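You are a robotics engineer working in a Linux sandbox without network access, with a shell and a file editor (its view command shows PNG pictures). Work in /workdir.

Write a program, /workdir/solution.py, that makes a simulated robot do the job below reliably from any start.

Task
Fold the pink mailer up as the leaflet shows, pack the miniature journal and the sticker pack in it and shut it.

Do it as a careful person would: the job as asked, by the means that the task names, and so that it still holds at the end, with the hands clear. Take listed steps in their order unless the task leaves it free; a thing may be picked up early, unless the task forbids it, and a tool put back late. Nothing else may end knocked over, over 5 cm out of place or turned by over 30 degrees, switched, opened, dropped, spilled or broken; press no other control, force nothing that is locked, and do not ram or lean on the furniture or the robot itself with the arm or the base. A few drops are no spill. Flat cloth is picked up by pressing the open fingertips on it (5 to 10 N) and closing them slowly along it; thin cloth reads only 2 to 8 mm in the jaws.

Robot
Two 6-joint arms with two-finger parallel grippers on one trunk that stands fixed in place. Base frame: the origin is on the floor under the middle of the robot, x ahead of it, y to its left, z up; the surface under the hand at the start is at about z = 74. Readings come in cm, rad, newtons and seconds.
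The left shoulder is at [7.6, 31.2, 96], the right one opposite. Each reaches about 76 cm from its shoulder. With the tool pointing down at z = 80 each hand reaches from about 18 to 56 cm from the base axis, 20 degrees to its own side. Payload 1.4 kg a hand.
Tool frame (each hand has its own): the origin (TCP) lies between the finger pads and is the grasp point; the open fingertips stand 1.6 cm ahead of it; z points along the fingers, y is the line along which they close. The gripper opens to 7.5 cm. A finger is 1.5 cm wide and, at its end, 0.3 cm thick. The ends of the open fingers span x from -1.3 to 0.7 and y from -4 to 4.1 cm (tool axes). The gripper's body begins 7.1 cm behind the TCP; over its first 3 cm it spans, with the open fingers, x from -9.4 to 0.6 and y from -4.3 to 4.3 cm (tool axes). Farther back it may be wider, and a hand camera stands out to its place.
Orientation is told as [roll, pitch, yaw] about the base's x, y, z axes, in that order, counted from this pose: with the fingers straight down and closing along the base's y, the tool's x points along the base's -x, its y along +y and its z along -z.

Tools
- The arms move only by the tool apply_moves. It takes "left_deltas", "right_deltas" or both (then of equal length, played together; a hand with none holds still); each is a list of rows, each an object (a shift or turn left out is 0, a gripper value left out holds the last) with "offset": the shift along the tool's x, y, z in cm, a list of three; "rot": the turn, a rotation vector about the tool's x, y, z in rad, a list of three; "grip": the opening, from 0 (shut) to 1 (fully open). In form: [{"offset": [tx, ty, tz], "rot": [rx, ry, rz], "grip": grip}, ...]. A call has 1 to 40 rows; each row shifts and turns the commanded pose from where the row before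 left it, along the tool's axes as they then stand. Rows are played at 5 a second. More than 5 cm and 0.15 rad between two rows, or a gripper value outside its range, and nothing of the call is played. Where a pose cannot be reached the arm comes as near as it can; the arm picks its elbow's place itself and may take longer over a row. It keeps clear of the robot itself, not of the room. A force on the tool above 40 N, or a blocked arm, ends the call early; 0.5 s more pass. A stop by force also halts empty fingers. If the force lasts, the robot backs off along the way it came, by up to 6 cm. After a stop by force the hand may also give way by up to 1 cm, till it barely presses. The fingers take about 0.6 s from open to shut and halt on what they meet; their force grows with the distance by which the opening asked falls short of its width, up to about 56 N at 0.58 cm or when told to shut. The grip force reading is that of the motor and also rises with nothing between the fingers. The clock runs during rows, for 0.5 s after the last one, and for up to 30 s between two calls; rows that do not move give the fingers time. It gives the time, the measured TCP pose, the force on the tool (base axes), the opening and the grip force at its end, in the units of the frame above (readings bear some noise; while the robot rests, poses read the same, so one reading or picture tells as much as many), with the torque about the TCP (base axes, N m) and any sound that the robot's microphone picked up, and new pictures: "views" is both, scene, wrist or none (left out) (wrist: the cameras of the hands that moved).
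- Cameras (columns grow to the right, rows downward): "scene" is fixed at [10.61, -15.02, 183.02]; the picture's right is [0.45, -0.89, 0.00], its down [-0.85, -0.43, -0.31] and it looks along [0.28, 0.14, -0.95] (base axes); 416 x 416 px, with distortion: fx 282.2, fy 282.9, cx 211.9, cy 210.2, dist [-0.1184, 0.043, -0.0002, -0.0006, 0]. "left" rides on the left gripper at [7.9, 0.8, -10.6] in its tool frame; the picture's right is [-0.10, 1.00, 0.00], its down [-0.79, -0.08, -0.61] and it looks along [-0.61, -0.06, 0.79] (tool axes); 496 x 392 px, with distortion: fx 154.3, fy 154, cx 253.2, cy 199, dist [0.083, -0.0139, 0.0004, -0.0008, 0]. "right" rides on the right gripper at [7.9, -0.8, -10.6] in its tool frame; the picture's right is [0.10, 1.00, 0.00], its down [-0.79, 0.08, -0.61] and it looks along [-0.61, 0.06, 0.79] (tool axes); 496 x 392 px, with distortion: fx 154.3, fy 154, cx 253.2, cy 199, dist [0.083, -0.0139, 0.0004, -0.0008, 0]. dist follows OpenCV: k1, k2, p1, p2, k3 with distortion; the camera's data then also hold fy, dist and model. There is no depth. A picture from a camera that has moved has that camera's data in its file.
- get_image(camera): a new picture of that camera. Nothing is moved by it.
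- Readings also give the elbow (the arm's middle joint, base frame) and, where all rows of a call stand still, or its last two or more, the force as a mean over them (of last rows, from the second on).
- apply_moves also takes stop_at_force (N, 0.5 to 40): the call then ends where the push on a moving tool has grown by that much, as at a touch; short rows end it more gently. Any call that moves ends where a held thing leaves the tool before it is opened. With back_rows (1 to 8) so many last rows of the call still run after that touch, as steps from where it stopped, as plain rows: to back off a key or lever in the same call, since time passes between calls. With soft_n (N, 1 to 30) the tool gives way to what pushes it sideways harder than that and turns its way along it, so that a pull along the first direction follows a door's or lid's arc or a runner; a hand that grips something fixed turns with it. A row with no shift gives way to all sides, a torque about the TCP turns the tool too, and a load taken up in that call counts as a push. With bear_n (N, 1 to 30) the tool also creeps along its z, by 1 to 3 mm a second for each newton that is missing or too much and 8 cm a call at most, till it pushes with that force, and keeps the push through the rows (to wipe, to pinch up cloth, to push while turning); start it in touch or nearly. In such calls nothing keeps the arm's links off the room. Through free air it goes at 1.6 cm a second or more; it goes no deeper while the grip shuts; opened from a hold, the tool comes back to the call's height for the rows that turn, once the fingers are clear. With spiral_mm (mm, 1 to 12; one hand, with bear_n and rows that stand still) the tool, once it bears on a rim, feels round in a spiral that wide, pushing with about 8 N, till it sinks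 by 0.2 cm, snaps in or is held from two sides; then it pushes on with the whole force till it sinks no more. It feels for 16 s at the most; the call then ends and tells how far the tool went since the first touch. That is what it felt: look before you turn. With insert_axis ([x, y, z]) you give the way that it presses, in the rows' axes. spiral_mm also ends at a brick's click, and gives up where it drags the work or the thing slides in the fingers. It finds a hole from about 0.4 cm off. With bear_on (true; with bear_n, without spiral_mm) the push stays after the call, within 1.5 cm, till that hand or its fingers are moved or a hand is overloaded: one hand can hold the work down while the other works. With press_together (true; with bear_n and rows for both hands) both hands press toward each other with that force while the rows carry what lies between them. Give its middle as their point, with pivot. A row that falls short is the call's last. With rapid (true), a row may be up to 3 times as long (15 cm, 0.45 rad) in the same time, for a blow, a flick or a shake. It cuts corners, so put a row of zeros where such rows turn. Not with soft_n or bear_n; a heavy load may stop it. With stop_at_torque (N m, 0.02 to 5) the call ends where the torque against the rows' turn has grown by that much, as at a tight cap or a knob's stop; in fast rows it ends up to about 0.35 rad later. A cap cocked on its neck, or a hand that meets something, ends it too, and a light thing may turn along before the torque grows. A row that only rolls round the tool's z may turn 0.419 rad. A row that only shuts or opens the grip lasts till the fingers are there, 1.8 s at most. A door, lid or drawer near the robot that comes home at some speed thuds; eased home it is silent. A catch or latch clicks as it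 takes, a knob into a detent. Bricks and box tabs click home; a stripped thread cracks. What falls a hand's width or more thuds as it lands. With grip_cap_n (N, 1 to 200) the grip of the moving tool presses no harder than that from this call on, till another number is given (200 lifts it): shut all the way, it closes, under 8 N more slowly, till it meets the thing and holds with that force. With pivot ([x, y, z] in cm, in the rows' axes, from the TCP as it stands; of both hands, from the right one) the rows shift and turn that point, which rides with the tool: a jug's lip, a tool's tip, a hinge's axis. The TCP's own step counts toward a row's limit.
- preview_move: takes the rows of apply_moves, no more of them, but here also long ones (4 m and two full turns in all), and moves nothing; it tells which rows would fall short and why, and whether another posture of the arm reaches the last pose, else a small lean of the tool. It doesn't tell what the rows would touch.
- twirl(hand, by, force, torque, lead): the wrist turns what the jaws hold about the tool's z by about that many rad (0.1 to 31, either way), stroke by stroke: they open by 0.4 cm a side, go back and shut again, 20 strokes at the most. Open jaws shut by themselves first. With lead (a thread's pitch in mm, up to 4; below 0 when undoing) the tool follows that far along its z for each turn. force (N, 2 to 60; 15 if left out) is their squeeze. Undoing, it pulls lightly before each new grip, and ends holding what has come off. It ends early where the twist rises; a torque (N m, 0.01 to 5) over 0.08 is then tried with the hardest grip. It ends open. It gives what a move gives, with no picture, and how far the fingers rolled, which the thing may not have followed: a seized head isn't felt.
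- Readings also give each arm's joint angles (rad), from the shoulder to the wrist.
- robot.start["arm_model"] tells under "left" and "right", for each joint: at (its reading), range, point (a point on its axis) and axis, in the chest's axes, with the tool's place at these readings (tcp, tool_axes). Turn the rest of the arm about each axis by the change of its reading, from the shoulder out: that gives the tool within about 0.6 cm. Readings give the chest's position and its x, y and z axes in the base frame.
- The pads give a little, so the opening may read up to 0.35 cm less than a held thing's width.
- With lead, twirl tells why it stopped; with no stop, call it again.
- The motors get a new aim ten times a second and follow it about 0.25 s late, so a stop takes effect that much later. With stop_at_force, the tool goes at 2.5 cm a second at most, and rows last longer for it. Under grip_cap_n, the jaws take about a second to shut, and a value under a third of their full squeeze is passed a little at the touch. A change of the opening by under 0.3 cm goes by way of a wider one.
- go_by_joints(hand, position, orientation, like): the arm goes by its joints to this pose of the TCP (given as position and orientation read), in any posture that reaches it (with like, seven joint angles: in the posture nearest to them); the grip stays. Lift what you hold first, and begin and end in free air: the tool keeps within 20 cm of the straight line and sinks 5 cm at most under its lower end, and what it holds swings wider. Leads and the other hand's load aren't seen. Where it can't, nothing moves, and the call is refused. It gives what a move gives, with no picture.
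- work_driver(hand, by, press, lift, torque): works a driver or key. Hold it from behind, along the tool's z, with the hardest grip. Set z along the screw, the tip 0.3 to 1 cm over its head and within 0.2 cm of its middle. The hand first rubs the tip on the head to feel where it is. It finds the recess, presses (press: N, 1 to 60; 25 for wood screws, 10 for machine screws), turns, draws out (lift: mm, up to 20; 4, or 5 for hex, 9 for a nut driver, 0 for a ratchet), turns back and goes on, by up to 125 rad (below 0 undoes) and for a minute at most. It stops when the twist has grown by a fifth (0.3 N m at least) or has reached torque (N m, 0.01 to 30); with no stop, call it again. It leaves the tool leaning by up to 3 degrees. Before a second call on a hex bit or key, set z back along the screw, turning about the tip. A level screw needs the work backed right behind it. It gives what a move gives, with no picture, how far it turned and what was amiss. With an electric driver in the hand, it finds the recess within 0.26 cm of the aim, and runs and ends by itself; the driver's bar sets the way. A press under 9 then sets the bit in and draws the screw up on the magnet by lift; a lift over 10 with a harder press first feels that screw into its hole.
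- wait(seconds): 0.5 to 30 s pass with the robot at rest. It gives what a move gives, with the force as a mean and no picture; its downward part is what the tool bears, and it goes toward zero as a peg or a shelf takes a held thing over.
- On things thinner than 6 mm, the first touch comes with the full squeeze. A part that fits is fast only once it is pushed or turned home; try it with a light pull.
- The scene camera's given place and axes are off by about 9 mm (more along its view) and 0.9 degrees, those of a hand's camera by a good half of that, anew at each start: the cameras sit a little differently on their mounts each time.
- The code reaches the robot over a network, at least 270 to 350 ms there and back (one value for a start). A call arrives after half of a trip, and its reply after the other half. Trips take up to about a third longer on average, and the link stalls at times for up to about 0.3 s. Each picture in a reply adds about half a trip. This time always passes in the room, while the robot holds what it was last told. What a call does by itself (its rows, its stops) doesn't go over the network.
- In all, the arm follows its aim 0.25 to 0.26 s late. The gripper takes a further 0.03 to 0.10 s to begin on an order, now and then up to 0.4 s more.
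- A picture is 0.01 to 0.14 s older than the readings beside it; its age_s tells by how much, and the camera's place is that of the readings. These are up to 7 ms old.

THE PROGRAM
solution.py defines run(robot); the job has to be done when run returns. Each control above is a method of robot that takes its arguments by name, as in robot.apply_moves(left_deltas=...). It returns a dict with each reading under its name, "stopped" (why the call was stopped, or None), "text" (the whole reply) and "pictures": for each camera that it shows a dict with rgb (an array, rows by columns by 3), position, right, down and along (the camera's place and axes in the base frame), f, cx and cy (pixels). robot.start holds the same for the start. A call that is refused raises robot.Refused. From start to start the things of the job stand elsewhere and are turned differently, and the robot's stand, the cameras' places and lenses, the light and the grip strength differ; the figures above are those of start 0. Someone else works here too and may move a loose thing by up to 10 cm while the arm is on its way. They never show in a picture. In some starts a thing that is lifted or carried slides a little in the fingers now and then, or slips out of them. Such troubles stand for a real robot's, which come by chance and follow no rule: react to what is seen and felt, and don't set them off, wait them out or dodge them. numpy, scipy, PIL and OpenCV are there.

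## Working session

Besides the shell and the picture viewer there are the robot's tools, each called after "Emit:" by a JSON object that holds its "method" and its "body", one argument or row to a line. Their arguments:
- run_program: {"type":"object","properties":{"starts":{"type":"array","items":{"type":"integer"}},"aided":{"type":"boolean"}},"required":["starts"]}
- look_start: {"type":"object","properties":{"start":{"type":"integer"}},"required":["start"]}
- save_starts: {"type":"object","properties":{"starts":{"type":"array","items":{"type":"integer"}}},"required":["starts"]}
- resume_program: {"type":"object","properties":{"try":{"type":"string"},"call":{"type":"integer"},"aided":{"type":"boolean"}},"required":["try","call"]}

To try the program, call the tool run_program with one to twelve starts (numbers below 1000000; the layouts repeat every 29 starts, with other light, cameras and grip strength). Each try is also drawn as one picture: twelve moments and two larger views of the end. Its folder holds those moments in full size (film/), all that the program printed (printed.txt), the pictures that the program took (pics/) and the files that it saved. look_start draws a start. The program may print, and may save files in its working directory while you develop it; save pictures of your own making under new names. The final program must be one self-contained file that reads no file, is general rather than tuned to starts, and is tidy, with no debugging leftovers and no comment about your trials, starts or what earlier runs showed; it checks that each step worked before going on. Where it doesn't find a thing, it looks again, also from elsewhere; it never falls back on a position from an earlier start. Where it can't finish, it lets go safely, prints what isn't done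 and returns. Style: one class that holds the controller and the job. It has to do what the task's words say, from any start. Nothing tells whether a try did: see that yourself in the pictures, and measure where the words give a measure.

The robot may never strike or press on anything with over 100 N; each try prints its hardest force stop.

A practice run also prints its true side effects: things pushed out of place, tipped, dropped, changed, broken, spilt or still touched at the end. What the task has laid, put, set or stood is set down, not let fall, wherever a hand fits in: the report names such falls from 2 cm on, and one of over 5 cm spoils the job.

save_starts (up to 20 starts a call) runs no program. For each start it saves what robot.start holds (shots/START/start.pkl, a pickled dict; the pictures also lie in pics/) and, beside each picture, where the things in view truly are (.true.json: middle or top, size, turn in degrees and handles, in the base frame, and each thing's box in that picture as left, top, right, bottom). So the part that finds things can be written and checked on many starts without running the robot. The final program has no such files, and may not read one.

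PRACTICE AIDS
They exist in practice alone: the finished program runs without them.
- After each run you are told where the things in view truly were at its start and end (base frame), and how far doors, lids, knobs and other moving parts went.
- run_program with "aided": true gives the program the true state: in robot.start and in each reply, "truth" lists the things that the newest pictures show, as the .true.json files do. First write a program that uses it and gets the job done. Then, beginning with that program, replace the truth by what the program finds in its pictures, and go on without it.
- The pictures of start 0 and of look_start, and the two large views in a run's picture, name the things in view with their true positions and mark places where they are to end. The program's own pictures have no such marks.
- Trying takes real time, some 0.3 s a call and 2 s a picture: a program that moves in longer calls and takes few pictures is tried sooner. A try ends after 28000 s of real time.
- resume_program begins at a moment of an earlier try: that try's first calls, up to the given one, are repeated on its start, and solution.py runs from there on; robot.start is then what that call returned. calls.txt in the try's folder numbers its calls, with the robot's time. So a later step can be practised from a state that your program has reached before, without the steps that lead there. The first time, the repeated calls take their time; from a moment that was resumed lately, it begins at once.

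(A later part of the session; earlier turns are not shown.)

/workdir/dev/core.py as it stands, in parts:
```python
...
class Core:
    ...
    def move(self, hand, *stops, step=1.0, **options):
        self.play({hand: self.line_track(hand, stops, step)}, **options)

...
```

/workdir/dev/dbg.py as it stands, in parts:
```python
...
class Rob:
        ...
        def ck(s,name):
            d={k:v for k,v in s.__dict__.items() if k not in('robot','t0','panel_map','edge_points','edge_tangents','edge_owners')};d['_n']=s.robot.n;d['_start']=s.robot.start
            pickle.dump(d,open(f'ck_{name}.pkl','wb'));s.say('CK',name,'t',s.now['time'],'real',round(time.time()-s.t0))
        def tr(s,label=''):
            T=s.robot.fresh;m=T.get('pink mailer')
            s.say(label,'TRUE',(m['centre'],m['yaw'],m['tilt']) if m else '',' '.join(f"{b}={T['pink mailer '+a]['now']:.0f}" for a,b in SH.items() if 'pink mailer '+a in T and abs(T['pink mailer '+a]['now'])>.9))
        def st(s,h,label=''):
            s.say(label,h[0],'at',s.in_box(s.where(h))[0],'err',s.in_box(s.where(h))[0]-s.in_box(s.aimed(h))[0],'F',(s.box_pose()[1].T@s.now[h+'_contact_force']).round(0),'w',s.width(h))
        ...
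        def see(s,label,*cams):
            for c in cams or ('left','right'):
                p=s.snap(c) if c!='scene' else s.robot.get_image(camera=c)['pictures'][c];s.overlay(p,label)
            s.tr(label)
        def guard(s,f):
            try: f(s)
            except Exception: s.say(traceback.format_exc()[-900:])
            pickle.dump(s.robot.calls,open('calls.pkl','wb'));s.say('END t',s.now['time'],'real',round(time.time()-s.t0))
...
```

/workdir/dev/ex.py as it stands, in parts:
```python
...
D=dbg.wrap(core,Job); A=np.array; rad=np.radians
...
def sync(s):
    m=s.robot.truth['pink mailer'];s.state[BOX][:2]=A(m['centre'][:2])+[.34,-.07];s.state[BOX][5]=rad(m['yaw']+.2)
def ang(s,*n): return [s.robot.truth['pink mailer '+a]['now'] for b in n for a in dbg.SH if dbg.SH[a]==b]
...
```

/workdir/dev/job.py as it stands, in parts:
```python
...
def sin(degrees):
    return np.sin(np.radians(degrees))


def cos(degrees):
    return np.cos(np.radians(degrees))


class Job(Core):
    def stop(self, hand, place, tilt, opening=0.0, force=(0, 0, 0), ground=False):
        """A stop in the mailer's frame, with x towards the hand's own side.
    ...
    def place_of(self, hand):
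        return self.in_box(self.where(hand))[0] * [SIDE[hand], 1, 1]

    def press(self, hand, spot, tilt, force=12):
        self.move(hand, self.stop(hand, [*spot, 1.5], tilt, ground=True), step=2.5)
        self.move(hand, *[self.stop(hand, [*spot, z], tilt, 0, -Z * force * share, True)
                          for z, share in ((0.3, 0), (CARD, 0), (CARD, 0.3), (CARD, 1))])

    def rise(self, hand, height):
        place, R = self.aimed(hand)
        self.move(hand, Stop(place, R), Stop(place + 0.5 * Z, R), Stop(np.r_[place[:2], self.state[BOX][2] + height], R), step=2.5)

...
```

```bash
cd /workdir; dev/L | cut -c1-150; dev/V 4 0.35 '*'
```

```text
/workdir/runs/023_start1
[97]  r at [  4.03 -12.73   0.4 ] err [ 0.03 -0.19  0.06] F [-1. -0.  8.] w 0.0
[98]  r at [  4.06 -11.8    0.34] err [ 0.06  0.15 -0.  ] F [ 3. -9.  4.] w 0.0
[99]  r at [ 3.4  -8.53  4.92] err [-0.6   1.3   0.06] F [ 0. -3. -3.] w 0.0
[99] scooped TRUE ([38.6, -0.5, 74.1], -86.0, 0) F=1
[101] lift TRUE ([38.6, -0.5, 74.1], -86.0, 0) F=1
[102]  r at [ 4.3  -8.99  4.25] err [ 0.3  -0.53 -0.21] F [-3.  5. -2.] w 0.0
[104] slid TRUE ([38.6, -0.5, 74.1], -86.0, 0) F=1
[104] END t 237.2 real 30
```

View /workdir/view/a.png

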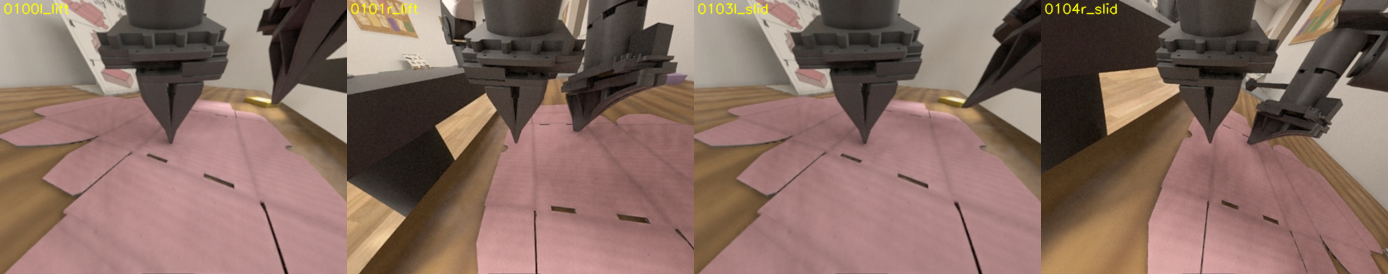

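```bash
cd /workdir; cat > solution.py <<'E'
import sys; sys.path.insert(0,'/workdir/dev')
from ex import *
def exp(s):
    h='right'
    for tilt,f in (((15,-8,90),5),((0,-8,90),5),((0,3,90),5),((15,3,90),5),((0,3,90),3)):
        at=lambda d,z,F=0*Z:s.stop(h,[4,-11.95+d,z],tilt,0,F,True)
        s.move(h,at(-.6,1.5),step=2.5);s.move(h,at(-.6,.35),at(-.6,.05),at(-.6,0,-2.5*Z))
        s.move(h,*[at(0,0,5*Y-1.5*Z)]*2,step=.2);s.st(h,(tilt,f))
        for a in (3,6,10,15,20,27,35):
            s.move(h,at(5.9-5.9*cos(a),5.9*sin(a),f*A([0,cos(a),-sin(a)])+min(a/15,1)*1.5*A([0,sin(a),cos(a)])),step=.3);s.st(h,(a,ang(s,'F')))
            if pos(s,h)[1]>-11.95+5.9-5.9*cos(a)+.9: break
        s.move(h,at(-1.5,4),at(-1,6),at(1,6),at(1,.3),at(1,.17,-3*Z),at(1,.17),at(1,2),step=2);sync(s)
def pos(s,h): return s.place_of(h)
def run(robot): D(robot,'/workdir/runs/022_start1/ck_hold.pkl').guard(exp)
E
```

```text
(no output)
```

Emit:
{"method": "resume_program", "body": {
  "try": "022_start1",
  "call": 95,
  "aided": true
}}

```text
start 1: the program ran to its end; ended at 239 s after 9 calls; force stops 0; side effects: mailer is still touched; picture: runs/024_start1/film.png
truly, at the start (base frame, cm): pink mailer middle [37.6, -0.7, 74.1], turned -84.0 degrees; miniature journal middle [31.5, 42.5, 74.9], turned 28.0 degrees; pink mailer inside top [38.0, -0.7, 74.3], turned -84.0 degrees; sticker pack middle [26.7, -28.2, 74.8], turned 44.0 degrees; pink mailer right front ear middle [30.2, -13.7, 74.1], turned to -0.0 degrees (shut 90.0, open 0.0); pink mailer left inner wall middle [35.6, 18.5, 74.1], turned to 0.0 degrees (shut 90.0, open 0.0); pink mailer left wall top middle [35.9, 15.3, 74.1], turned to 0.0 degrees (shut 90.0, open 0.0); pink mailer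 left outer wall middle [36.2, 12.0, 74.1], turned to -0.0 degrees (shut 90.0, open 0.0); pink mailer right outer wall middle [38.9, -13.4, 74.1], turned to -0.0 degrees (shut 90.0, open 0.0); pink mailer right wall top middle [39.2, -16.7, 74.1], turned to 0.0 degrees (shut 90.0, open 0.0); pink mailer right inner wall middle [39.6, -19.9, 74.1], turned to 0.0 degrees (shut 90.0, open 0.0); pink mailer left front ear middle [27.6, 10.4, 74.1], turned to -0.0 degrees (shut 90.0, open 0.0); pink mailer left back ear middle [45.0, 12.2, 74.1], turned to 0.0 degrees (shut 90.0, open 0.0); pink mailer front wall middle [28.8, -1.6, 74.1], turned to 0.0 degrees (shut 90.0, open 0.0); pink mailer right back ear middle [47.5, -11.8, 74.1], turned to 0.0 degrees (shut 90.0, open 0.0); pink mailer left lid wing middle [54.0, 11.9, 74.1], turned to 0.0 degrees (shut 90.0, open 0.0)
truly, at the end (base frame, cm): pink mailer middle [38.8, -0.6, 74.1], turned -85.0 degrees; miniature journal middle [31.5, 42.5, 74.9], turned 28.0 degrees; pink mailer inside top [39.2, -0.5, 74.3], turned -85.0 degrees; sticker pack middle [26.7, -28.2, 74.8], turned 44.0 degrees; pink mailer front wall middle [30.0, -1.3, 74.2], turned to -0.0 degrees (shut 90.0, open 0.0); pink mailer left outer wall middle [37.7, 12.2, 74.2], turned to 0.1 degrees (shut 90.0, open 0.0); pink mailer left back ear middle [46.5, 12.2, 74.2], turned to 0.0 degrees (shut 90.0, open 0.0); pink mailer back wall middle [47.6, 0.2, 74.1], turned to 0.0 degrees (shut 90.0, open 0.0); pink mailer right front ear middle [31.1, -13.3, 74.2], turned to 0.0 degrees (shut 90.0, open 0.0); pink mailer left wall top middle [37.5, 15.5, 74.2], turned to 0.2 degrees (shut 90.0, open 0.0); pink mailer left front ear middle [29.1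, 10.8, 74.2], turned to 0.0 degrees (shut 90.0, open 0.0); pink mailer left inner wall middle [37.2, 18.7, 74.2], turned to -0.0 degrees (shut 90.0, open 0.0); pink mailer right outer wall middle [39.8, -13.3, 74.2], turned to 0.0 degrees (shut 90.0, open 0.0); pink mailer left lid wing middle [55.5, 11.7, 74.2], turned to 0.0 degrees (shut 90.0, open 0.0); pink mailer lid middle [56.3, 0.9, 74.2], turned to -0.0 degrees (shut 90.0, open 0.0); pink mailer right wall top middle [40.1, -16.6, 74.2], turned to 0.1 degrees (shut 90.0, open 0.0)
truly, parts that move: pink mailer right front ear turns from 90 (shut) to 0 (open) degrees: -0 at the start, -0 to -0 on the way, 0 at the end; pink mailer left inner wall turns from 90 (shut) to 0 (open) degrees: 0 at the start, 0 to 0 on the way, -0 at the end; pink mailer left wall top turns from 90 (shut) to 0 (open) degrees: 0 at the start, 0 to 0.2 on the way, 0.2 at the end; pink mailer left outer wall turns from 90 (shut) to 0 (open) degrees: -0 at the start, -0 to 0.1 on the way, 0.1 at the end; pink mailer right outer wall turns from 90 (shut) to 0 (open) degrees: -0 at the start, -0 to 0.1 on the way, 0 at the end; pink mailer right wall top turns from 90 (shut) to 0 (open) degrees: 0 at the start, 0 to 0.1 on the way, 0.1 at the end; pink mailer right inner wall turns from 90 (shut) to 0 (open) degrees: 0 at the start, 0 to 0 on the way, 0 at the end; pink mailer left front ear turns from 90 (shut) to 0 (open) degrees: -0 at the start, -0 to -0 on the way, 0 at the end
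```

```bash
cd /workdir; dev/L | cut -c1-150
```

```text
/workdir/runs/024_start1
[98] ((15, -8, 90), 5) r at [  3.99 -11.62   0.43] err [-0.01  0.33  0.08] F [ 2. -9.  3.] w 0.0
[99] (3, [0.0]) r at [  4.   -11.67   0.43] err [-0.    0.26 -0.23] F [ 1. -6. -5.] w 0.0
[100] (6, [2.9]) r at [  4.04 -11.62   0.73] err [ 0.04  0.29 -0.23] F [-0. -6. -6.] w 0.0
[101] (10, [4.9]) r at [  4.09 -11.46   1.07] err [ 0.09  0.4  -0.31] F [-0. -5. -6.] w 0.0
[102] (15, [0.5]) r at [ 2.64 -8.36  2.96] err [-1.36  3.38  1.09] F [-2. -1. -3.] w 0.0
[104] TEXT right hand out of reach, approached as far as the arm can: row 4 (row 4: the arm would meet the other arm; short by 0.3 cm and 0.052 rad)
[104] Traceback (most recent call last):
  File "/workdir/dev/dbg.py", line 63, in guard
    try: f(s)
         ~^^^
  File "solution.py", line 7, in exp
    s.move(h,at(-.6,1.5),step=2.5);s.move(h,at(-.6,.35),at(-.6,.05),at(-.6,0,-2.5*Z))
    ~~~~~~^^^^^^^^^^^^^^^^^^^^^^^^
  File "/workdir/dev/core.py", line 315, in move
    self.play({hand: self.line_track(hand, stops, step)}, **options)
    ~~~~~~~~~^^^^^^^^^^^^^^^^^^^^^^^^^^^^^^^^^^^^^^^^^^^^^^^^^^^^^^^
  File "/workdir/dev/core.py", line 238, in play
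    self.after_move(tracks)
    ~~~~~~~~~~~~~~~^^^^^^^^
  File "/workdir/dev/core.py", line 246, in after_move
    raise Trouble(f"a move ended early ({self.now['stopped'] or short[0]})")
core.Trouble: a move ended early (right hand out of reach, approached as far as the arm can: row 4 (row 4: the arm would meet the other arm; short by 
[104] END t 239.2 real 28
```

```bash
cd /workdir; cat > solution.py <<'E'
import sys; sys.path.insert(0,'/workdir/dev')
from ex import *
def exp(s):
    h='right';s.rise('left',2);s.press('left',[4,0],(35,0,60),15);sync(s);s.ck('hold')
    for t0,t1,w,f in (((0,-5,90),(0,12,90),0,4),((0,12,90),(0,12,90),0,4),((0,15,90),(0,15,90),2,4),((0,30,90),(0,30,90),2,4),((20,-5,90),(20,12,90),0,4),((0,0,90),(0,0,90),0,4)):
        def at(d,z,t,F=0*Z): return s.stop(h,[4,-11.9+d+w/2*cos(t[1]),z+w/2*sin(t[1])],t,w,F,True)
        s.move(h,at(-.6,1.5,t0),step=2.5);s.move(h,at(-.6,.35,t0),at(-.6,.05,t0),at(-.6,0,t0,-2*Z));z0=pos(s,h)[2]
        s.move(h,*[at(0,0,t0,4.5*Y-1.5*Z)]*2,step=.2);s.st(h,(t0,t1,w,f,round(z0,2)))
        s.move(h,at(0,0,t1,f*Y-1.5*Z))
        for a in (6,12,20,30,40):
            s.move(h,at(5.9-5.9*cos(a),5.9*sin(a),t1,f*A([0,cos(a),-sin(a)])+min(a/15,1)*1*A([0,sin(a),cos(a)])),step=.3);s.st(h,(a,ang(s,'F')))
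            if a>6 and ang(s,'F')[0]<a/3: break
        s.move(h,at(-1.5,4,t0),at(-1,6,t0),step=2);s.tr();s.move(h,at(1,6,t0),at(1,.3,t0),at(1,.17,t0,-3*Z),at(1,.17,t0),at(1,2,t0),step=2);sync(s);s.tr()
def pos(s,h): return s.place_of(h)
def run(robot): D(robot,'/workdir/runs/022_start1/ck_hold.pkl').guard(exp)
E
```

```text
(no output)
```

Emit:
{"method": "resume_program", "body": {
  "try": "022_start1",
  "call": 95,
  "aided": true
}}

```text
start 1: the program ran to its end; ended at 275 s after 30 calls; force stops 1, the hardest at 40 N; side effects: mailer is still touched; mailer front is still touched; picture: runs/025_start1/film.png
truly, at the start (base frame, cm): pink mailer middle [37.6, -0.7, 74.1], turned -84.0 degrees; miniature journal middle [31.5, 42.5, 74.9], turned 28.0 degrees; pink mailer inside top [38.0, -0.7, 74.3], turned -84.0 degrees; sticker pack middle [26.7, -28.2, 74.8], turned 44.0 degrees; pink mailer right front ear middle [30.2, -13.7, 74.1], turned to -0.0 degrees (shut 90.0, open 0.0); pink mailer left inner wall middle [35.6, 18.5, 74.1], turned to 0.0 degrees (shut 90.0, open 0.0); pink mailer left wall top middle [35.9, 15.3, 74.1], turned to 0.0 degrees (shut 90.0, open 0.0); pink mailer left outer wall middle [36.2, 12.0, 74.1], turned to -0.0 degrees (shut 90.0, open 0.0); pink mailer right outer wall middle [38.9, -13.4, 74.1], turned to -0.0 degrees (shut 90.0, open 0.0); pink mailer right wall top middle [39.2, -16.7, 74.1], turned to 0.0 degrees (shut 90.0, open 0.0); pink mailer right inner wall middle [39.6, -19.9, 74.1], turned to 0.0 degrees (shut 90.0, open 0.0); pink mailer left front ear middle [27.6, 10.4, 74.1], turned to -0.0 degrees (shut 90.0, open 0.0); pink mailer left back ear middle [45.0,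 12.2, 74.1], turned to 0.0 degrees (shut 90.0, open 0.0); pink mailer front wall middle [28.8, -1.6, 74.1], turned to 0.0 degrees (shut 90.0, open 0.0); pink mailer right back ear middle [47.5, -11.8, 74.1], turned to 0.0 degrees (shut 90.0, open 0.0); pink mailer left lid wing middle [54.0, 11.9, 74.1], turned to 0.0 degrees (shut 90.0, open 0.0)
truly, at the end (base frame, cm): pink mailer middle [38.8, -0.5, 74.1], turned -85.0 degrees; miniature journal middle [31.5, 42.5, 74.9], turned 28.0 degrees; pink mailer inside top [39.2, -0.4, 74.3], turned -85.0 degrees; sticker pack middle [26.7, -28.2, 74.8], turned 44.0 degrees; pink mailer front wall middle [30.0, -1.2, 74.2], turned to 0.0 degrees (shut 90.0, open 0.0); pink mailer left outer wall middle [37.8, 12.3, 74.2], turned to 0.2 degrees (shut 90.0, open 0.0); pink mailer right front ear middle [31.1, -13.3, 74.2], turned to 0.0 degrees (shut 90.0, open 0.0); pink mailer back wall middle [47.7, 0.3, 74.2], turned to 0.0 degrees (shut 90.0, open 0.0); pink mailer left front ear middle [29.1, 10.9, 74.2], turned to 0.0 degrees (shut 90.0, open 0.0); pink mailer left wall top middle [37.5, 15.6, 74.2], turned to 0.1 degrees (shut 90.0, open 0.0); pink mailer left back ear middle [46.5, 12.3, 74.2], turned to 0.0 degrees (shut 90.0, open 0.0); pink mailer left inner wall middle [37.2, 18.8, 74.2], turned to -0.0 degrees (shut 90.0, open 0.0); pink mailer right outer wall middle [39.9, -13.2, 74.2], turned to 0.1 degrees (shut 90.0, open 0.0); pink mailer right wall top middle [40.2, -16.5, 74.2], turned to 0.1 degrees (shut 90.0, open 0.0); pink mailer lid middle [56.3, 1.0, 74.2], turned to -0.0 degrees (shut 90.0, open 0.0); pink mailer left lid wing middle [55.5, 11.8, 74.2], turned to 0.0 degrees (shut 90.0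, open 0.0)
truly, parts that move: pink mailer right front ear turns from 90 (shut) to 0 (open) degrees: -0 at the start, -0 to -0 on the way, 0 at the end; pink mailer left inner wall turns from 90 (shut) to 0 (open) degrees: 0 at the start, 0 to 0 on the way, -0 at the end; pink mailer left wall top turns from 90 (shut) to 0 (open) degrees: 0 at the start, 0 to 0.2 on the way, 0.1 at the end; pink mailer left outer wall turns from 90 (shut) to 0 (open) degrees: -0 at the start, -0 to 0.3 on the way, 0.2 at the end; pink mailer right outer wall turns from 90 (shut) to 0 (open) degrees: -0 at the start, -0 to 0.1 on the way, 0.1 at the end; pink mailer right wall top turns from 90 (shut) to 0 (open) degrees: 0 at the start, 0 to 0.1 on the way, 0.1 at the end; pink mailer right inner wall turns from 90 (shut) to 0 (open) degrees: 0 at the start, 0 to 0 on the way, -0 at the end; pink mailer left front ear turns from 90 (shut) to 0 (open) degrees: -0 at the start, -0 to -0 on the way, 0 at the end
```

```bash
cd /workdir; dev/L | cut -c1-150
```

```text
/workdir/runs/025_start1
[98] CK hold t 230.0 real 8
[101] ((0, -5, 90), (0, 12, 90), 0, 4, np.float64(0.31)) r at [  4.12 -11.71   0.29] err [0.12 0.18 0.07] F [ 3. -9.  4.] w 0.0
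[103] (6, [1.9]) r at [  4.12 -11.69   0.73] err [ 0.12  0.17 -0.1 ] F [-2. -1. -4.] w 0.0
[104] (12, [1.2]) r at [  3.27 -10.11   2.16] err [-0.73  1.66  0.71] F [-1. -1. -5.] w 0.0
[105]  TRUE ([38.7, -0.5, 74.1], -86.0, 0) F=1
[106]  TRUE ([38.7, -0.5, 74.1], -86.0, 0) 
[109] ((0, 12, 90), (0, 12, 90), 0, 4, np.float64(0.32)) r at [  4.15 -11.85   0.37] err [0.16 0.04 0.15] F [  4. -11.   5.] w 0.0
[111] (6, [2.7]) r at [  4.16 -11.79   0.69] err [ 0.16  0.07 -0.15] F [-1. -6. -5.] w 0.0
[112] (12, [0.9]) r at [ 3.54 -9.78  2.34] err [-0.45  1.98  0.89] F [-0. -1. -4.] w 0.0
[113]  TRUE ([38.7, -0.5, 74.1], -86.0, 0) 
[114]  TRUE ([38.7, -0.5, 74.1], -86.0, 0) 
[117] ((0, 15, 90), (0, 15, 90), 2, 4, np.float64(0.62)) r at [  3.95 -10.64   0.67] err [-0.05  0.29  0.19] F [ 4. -9.  4.] w 2.04
[119] (6, [3.0]) r at [  3.97 -10.57   1.03] err [-0.03  0.33 -0.07] F [ 0. -5. -5.] w 2.03
[120] (12, [0.9]) r at [ 3.44 -8.83  2.69] err [-0.56  1.97  0.98] F [-1. -2. -4.] w 2.0
[121]  TRUE ([38.8, -0.5, 74.1], -85.0, 0) 
[122]  TRUE ([38.8, -0.5, 74.1], -85.0, 0) 
[125] TEXT stops so far: 1, the hardest at 40 N
[125] TEXT stopped in row 4 (right hand): the force on the tool passed its limit at 40 N (the readings are from after the stop); the commanded pose is
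[125] Traceback (most recent call last):
  File "/workdir/dev/dbg.py", line 63, in guard
    try: f(s)
         ~^^^
  File "solution.py", line 8, in exp
    s.move(h,*[at(0,0,t0,4.5*Y-1.5*Z)]*2,step=.2);s.st(h,(t0,t1,w,f,round(z0,2)))
    ~~~~~~^^^^^^^^^^^^^^^^^^^^^^^^^^^^^^^^^^^^^^^
  File "/workdir/dev/core.py", line 315, in move
    self.play({hand: self.line_track(hand, stops, step)}, **options)
    ~~~~~~~~~^^^^^^^^^^^^^^^^^^^^^^^^^^^^^^^^^^^^^^^^^^^^^^^^^^^^^^^
  File "/workdir/dev/core.py", line 238, in play
    self.after_move(tracks)
    ~~~~~~~~~~~~~~~^^^^^^^^
  File "/workdir/dev/core.py", line 246, in after_move
    raise Trouble(f"a move ended early ({self.now['stopped'] or short[0]})")
core.Trouble: a move ended early (stopped in row 4 (right hand): the force on the tool passed its limit at 40 N (the readings are from after the stop)
[125] END t 275.1 real 95
```

```bash
cd /workdir; cat > solution.py <<'E'
import sys; sys.path.insert(0,'/workdir/dev')
from ex import *
def exp(s):
    h='right';t=(0,5,0)
    s.move(h,s.stop(h,[16,-9,4],t),step=2.5)
    for f in (2,2,3):
        def at(d,z,F=0*Z): return s.stop(h,[15.15-d,-9,z],t,0,F,True)
        s.move(h,at(-.6,1.5),step=2.5);s.move(h,at(-.6,.35),at(-.6,.05),at(-.6,0,-2*Z));z0=pos(s,h)[2]
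        s.move(h,*[at(0,0,-4*X-1.5*Z)]*2,step=.2);s.st(h,(f,round(z0,2)))
        for a in (6,12,20,30,40,50):
            s.move(h,at(5.55-5.55*cos(a),5.55*sin(a),f*A([-cos(a),0,-sin(a)])),step=.3);s.st(h,(a,ang(s,'F','Rfe')))
            if a>6 and ang(s,'Rfe')[0]<a/3: break
        s.move(h,at(-1.5,4),step=2);s.tr()
        if ang(s,'Rfe')[0]>8: break
    else: return
    s.ck('ear');T=(55,0,0)
    s.move(h,s.stop(h,[16,-10,.6],T),s.stop(h,[12,-10.6,.55],T));s.st(h);s.tr()
    for x in (10.5,9.5,8.5,7.5): s.move(h,s.stop(h,[x,-10.8,.5],T));s.st(h);s.tr()
    s.see('under')
    for a in (15,30,45,60): s.move(h,s.stop(h,[7.5,-6.3-4.6*cos(a),4.6*sin(a)],T));s.st(h);s.tr()
    s.see('up');s.move(h,s.stop(h,[7.5,-14,3],T));s.see('rel');s.ck('front')
def pos(s,h): return s.place_of(h)
def run(robot): D(robot,'/workdir/runs/025_start1/ck_hold.pkl').guard(exp)
E
```

```text
(no output)
```

Emit:
{"method": "resume_program", "body": {
  "try": "025_start1",
  "call": 98,
  "aided": true
}}

```text
start 1: the program ran to its end; ended at 279 s after 33 calls; force stops 0; side effects: mailer is still touched; mailer right front ear is still touched; picture: runs/026_start1/film.png
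truly, at the start (base frame, cm): pink mailer middle [37.6, -0.7, 74.1], turned -84.0 degrees; miniature journal middle [31.5, 42.5, 74.9], turned 28.0 degrees; pink mailer inside top [38.0, -0.7, 74.3], turned -84.0 degrees; sticker pack middle [26.7, -28.2, 74.8], turned 44.0 degrees; pink mailer right front ear middle [30.2, -13.7, 74.1], turned to -0.0 degrees (shut 90.0, open 0.0); pink mailer left inner wall middle [35.6, 18.5, 74.1], turned to 0.0 degrees (shut 90.0, open 0.0); pink mailer left wall top middle [35.9, 15.3, 74.1], turned to 0.0 degrees (shut 90.0, open 0.0); pink mailer left outer wall middle [36.2, 12.0, 74.1], turned to -0.0 degrees (shut 90.0, open 0.0); pink mailer right outer wall middle [38.9, -13.4, 74.1], turned to -0.0 degrees (shut 90.0, open 0.0); pink mailer right wall top middle [39.2, -16.7, 74.1], turned to 0.0 degrees (shut 90.0, open 0.0); pink mailer right inner wall middle [39.6, -19.9, 74.1], turned to 0.0 degrees (shut 90.0, open 0.0); pink mailer left front ear middle [27.6, 10.4, 74.1], turned to -0.0 degrees (shut 90.0, open 0.0); pink mailer left back ear middle [45.0, 12.2, 74.1], turned to 0.0 degrees (shut 90.0, open 0.0); pink mailer front wall middle [28.8, -1.6, 74.1], turned to 0.0 degrees (shut 90.0, open 0.0); pink mailer right back ear middle [47.5, -11.8, 74.1], turned to 0.0 degrees (shut 90.0, open 0.0); pink mailer left lid wing middle [54.0, 11.9, 74.1], turned to 0.0 degrees (shut 90.0, open 0.0)
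truly, at the end (base frame, cm): pink mailer middle [38.1, 0.0, 74.1], turned -91.0 degrees; miniature journal middle [31.5, 42.5, 74.9], turned 28.0 degrees; pink mailer inside top [38.5, 0.0, 74.3], turned -91.0 degrees; sticker pack middle [26.7, -28.2, 74.8], turned 44.0 degrees; pink mailer right front ear middle [29.3, -9.4, 76.9], turned to 86.8 degrees (shut 90.0, open 0.0); pink mailer left outer wall middle [38.3, 12.8, 74.2], turned to 0.6 degrees (shut 90.0, open 0.0); pink mailer front wall middle [29.3, 0.2, 74.3], turned to 2.9 degrees (shut 90.0, open 0.0); pink mailer back wall middle [47.0, -0.1, 74.1], turned to 0.0 degrees (shut 90.0, open 0.0); pink mailer left front ear middle [29.6, 12.3, 74.3], turned to 0.0 degrees (shut 90.0, open 0.0); pink mailer left wall top middle [38.4, 16.1, 74.2], turned to 0.1 degrees (shut 90.0, open 0.0); pink mailer left back ear middle [47.0, 12.0, 74.2], turned to 1.1 degrees (shut 90.0, open 0.0); pink mailer right outer wall middle [37.9, -12.8, 74.2], turned to 0.0 degrees (shut 90.0, open 0.0); pink mailer right wall top middle [37.8, -16.0, 74.2], turned to 0.1 degrees (shut 90.0, open 0.0); pink mailer left inner wall middle [38.4, 19.3, 74.3], turned to -0.0 degrees (shut 90.0, open 0.0); pink mailer right inner wall middle [37.7, -19.3, 74.2], turned to -0.0 degrees (shut 90.0, open 0.0); pink mailer lid middle [55.6, -0.3, 74.2], turned to -0.0 degrees (shut 90.0, open 0.0)
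truly, parts that move: pink mailer right front ear turns from 90 (shut) to 0 (open) degrees: -0 at the start, -0 to 86.8 on the way, 86.8 at the end; pink mailer left inner wall turns from 90 (shut) to 0 (open) degrees: 0 at the start, 0 to 0 on the way, -0 at the end; pink mailer left wall top turns from 90 (shut) to 0 (open) degrees: 0 at the start, 0 to 0.2 on the way, 0.1 at the end; pink mailer left outer wall turns from 90 (shut) to 0 (open) degrees: -0 at the start, -0 to 1.1 on the way, 0.6 at the end; pink mailer right outer wall turns from 90 (shut) to 0 (open) degrees: -0 at the start, -0 to 0.1 on the way, 0 at the end; pink mailer right wall top turns from 90 (shut) to 0 (open) degrees: 0 at the start, 0 to 0.1 on the way, 0.1 at the end; pink mailer right inner wall turns from 90 (shut) to 0 (open) degrees: 0 at the start, 0 to 0 on the way, -0 at the end; pink mailer left front ear turns from 90 (shut) to 0 (open) degrees: -0 at the start, -0 to -0 on the way, 0 at the end
```

```bash
cd /workdir; dev/L | cut -c1-150
```

```text
/workdir/runs/026_start1
[102] (2, np.float64(0.29)) r at [15.03 -9.26  0.32] err [-0.12 -0.26  0.05] F [ 7. -5.  4.] w 0.0
[103] (6, [0.0, 4.3]) r at [15.11 -9.22  0.71] err [-0.02 -0.23 -0.14] F [ 3. -0. -5.] w 0.0
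[104] (12, [0.0, 0.4]) r at [14.7  -8.88  1.42] err [-0.33  0.11  0.  ] F [ 1.  0. -4.] w 0.0
[105]  TRUE ([38.6, -0.5, 74.1], -86.0, 0) 
[108] (2, np.float64(0.3)) r at [15.07 -9.22  0.27] err [-0.09 -0.23  0.01] F [ 6. -5.  4.] w 0.0
[109] (6, [0.0, 5.7]) r at [15.1  -9.17  0.83] err [-0.02 -0.17 -0.02] F [ 2. -1. -4.] w 0.0
[110] (12, [0.0, 10.4]) r at [15.03 -9.13  1.26] err [-0.   -0.14 -0.15] F [ 4. -0. -5.] w 0.0
[111] (20, [0.0, 17.8]) r at [14.86 -9.18  1.95] err [ 0.04 -0.18 -0.21] F [ 4. -1. -5.] w 0.0
[112] (30, [0.0, 27.0]) r at [14.52 -9.23  2.79] err [ 0.11 -0.23 -0.25] F [ 4.  1. -5.] w 0.0
[113] (40, [0.0, 36.7]) r at [14.05 -9.23  3.59] err [ 0.2  -0.24 -0.24] F [ 3. -0. -5.] w 0.0
[114] (50, [0.0, 45.8]) r at [13.5  -9.27  4.23] err [ 0.33 -0.28 -0.29] F [ 3. -0. -5.] w 0.0
[115]  TRUE ([38.6, -0.5, 74.1], -86.0, 0) Rfe=19
[115] CK ear t 259.0 real 58
[116]  r at [ 12.16 -10.84   0.49] err [ 0.16 -0.24 -0.06] F [ 4.  4. -4.] w 0.0
[116]  TRUE ([38.6, -0.5, 74.1], -86.0, 0) Rfe=36
[117]  r at [ 10.58 -11.     0.47] err [ 0.07 -0.2  -0.03] F [ 4.  4. -5.] w 0.0
[117]  TRUE ([38.6, -0.5, 74.1], -86.0, 0) Rfe=49
[118]  r at [ 10.09 -10.9    0.2 ] err [ 0.59 -0.11 -0.3 ] F [ 7.  4. -5.] w 0.0
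[118]  TRUE ([38.6, -0.5, 74.1], -86.0, 0) Rfe=52
[119]  r at [  9.97 -10.88   0.21] err [ 1.47 -0.09 -0.29] F [16.  3.  0.] w 0.0
[119]  TRUE ([38.6, -0.5, 74.1], -86.0, 0) F=1 Rfe=53
[120]  r at [  9.62 -10.94   0.25] err [ 2.12 -0.15 -0.25] F [22.  0.  7.] w 0.0
[120]  TRUE ([38.6, -0.4, 74.1], -87.0, 0) F=3 Rfe=54
[122] under TRUE ([38.6, -0.4, 74.1], -87.0, 0) F=3 Rfe=54
[123]  r at [  9.27 -11.08   0.26] err [ 1.77 -0.34 -0.93] F [11.  1. -3.] w 0.0
[123]  TRUE ([38.6, -0.2, 74.1], -88.0, 0) F=3 Rfe=55
[124]  r at [  9.03 -11.21   0.45] err [ 1.53 -0.93 -1.85] F [  5.  -2. -10.] w 0.0
[124]  TRUE ([38.4, -0.2, 74.1], -89.0, 0) F=5 Rfe=58
[125]  r at [  9.02 -11.1    1.06] err [ 1.52 -1.55 -2.19] F [  2.  -4. -11.] w 0.0
[125]  TRUE ([38.4, -0.2, 74.2], -89.0, 0) F=12 Rfe=61
[126]  r at [  9.08 -10.97   1.49] err [ 1.58 -2.37 -2.49] F [  1.  -5. -11.] w 0.0
[126]  TRUE ([38.5, -0.2, 74.3], -88.0, 1) F=14 Lbe=1 Lo=1 Rfe=61
[128] up TRUE ([38.5, -0.2, 74.3], -88.0, 1) F=14 Lbe=1 Lo=1 Rfe=61
[131] rel TRUE ([38.1, 0.0, 74.1], -91.0, 0) F=3 Lbe=1 Rfe=87
[131] CK front t 278.2 real 106
[131] END t 278.2 real 106
```

```bash
cd /workdir; ls; ls dev; wc -l dev/*.py; cat dev/core.py
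```

```text
dev
pics
runs
shots
solution.py
start0
view
L
V
__pycache__
an1.py
an2.py
an3.py
an4.py
cal1.pkl
cal1.py
cal2.py
cal3.py
core.py
dbg.py
ex.py
fing.py
fing2.py
geom.py
job.py
lib0.py
mont.py
mosaic.pkl
mosaic.py
rebuild.py
showmos.py
summ.py
tops.py
   19 dev/an1.py
   16 dev/an2.py
    7 dev/an3.py
    8 dev/an4.py
   47 dev/cal1.py
   27 dev/cal2.py
   43 dev/cal3.py
  577 dev/core.py
   66 dev/dbg.py
   33 dev/ex.py
   20 dev/fing.py
   33 dev/fing2.py
   22 dev/geom.py
   60 dev/job.py
   65 dev/lib0.py
   16 dev/mont.py
   41 dev/mosaic.py
   20 dev/rebuild.py
    9 dev/showmos.py
   11 dev/summ.py
   12 dev/tops.py
 1152 total
"""Folds the pink roll-end mailer, packs the journal and the sticker pack, and shuts it.

Lengths are in cm. The mailer's frame has its origin on the table under the middle of the
floor panel, x towards its right wall, y towards its lid and z up. A hand's pose is the
pair (place of the shut fingertips, rotation of the tool).
"""
from collections import namedtuple

import cv2
import numpy as np
from scipy.optimize import least_squares
from scipy.spatial.transform import Rotation

HANDS = ("left", "right")
JOINTS = [0, 1, 3, 4, 5, 6]
TIP = np.array([0.1, 0.0, 1.6])
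FULL_OPENING = 7.5
FINGER_OUTLINE = np.array([[0.65, 0.165, 1.6], [0.69, 0.627, -1.07], [0.76, 2.24, -5.0]]) - TIP
JOINT_DRAG = np.array([0.0065, 0.006, 0.005, 0.014, 0.014, 0.016])
JOINT_DRAG_PER_LOAD = np.array([0, 0.0021, 0.003, 0.005, 0, 0])
JOINT_BIAS_PER_LOAD = np.array([0, -0.0003, -0.00055, -0.006, -0.01, 0])
JOINT_SCATTER = np.array([0.003, 0.006, 0.005, 0.009, 0.007, 0.008])
JOINT_STIFFNESS = np.array([80, 80, 80, 10, 10, 10])
CARD = 0.17

# A waypoint: the fingertips' place, the tool's rotation, the opening, and the force to exert there.
Stop = namedtuple("Stop", "place axes opening force", defaults=(None, np.zeros(3)))

# An arm's error terms: joint zeros, sag, play, and a small twist at each joint and at the tool.
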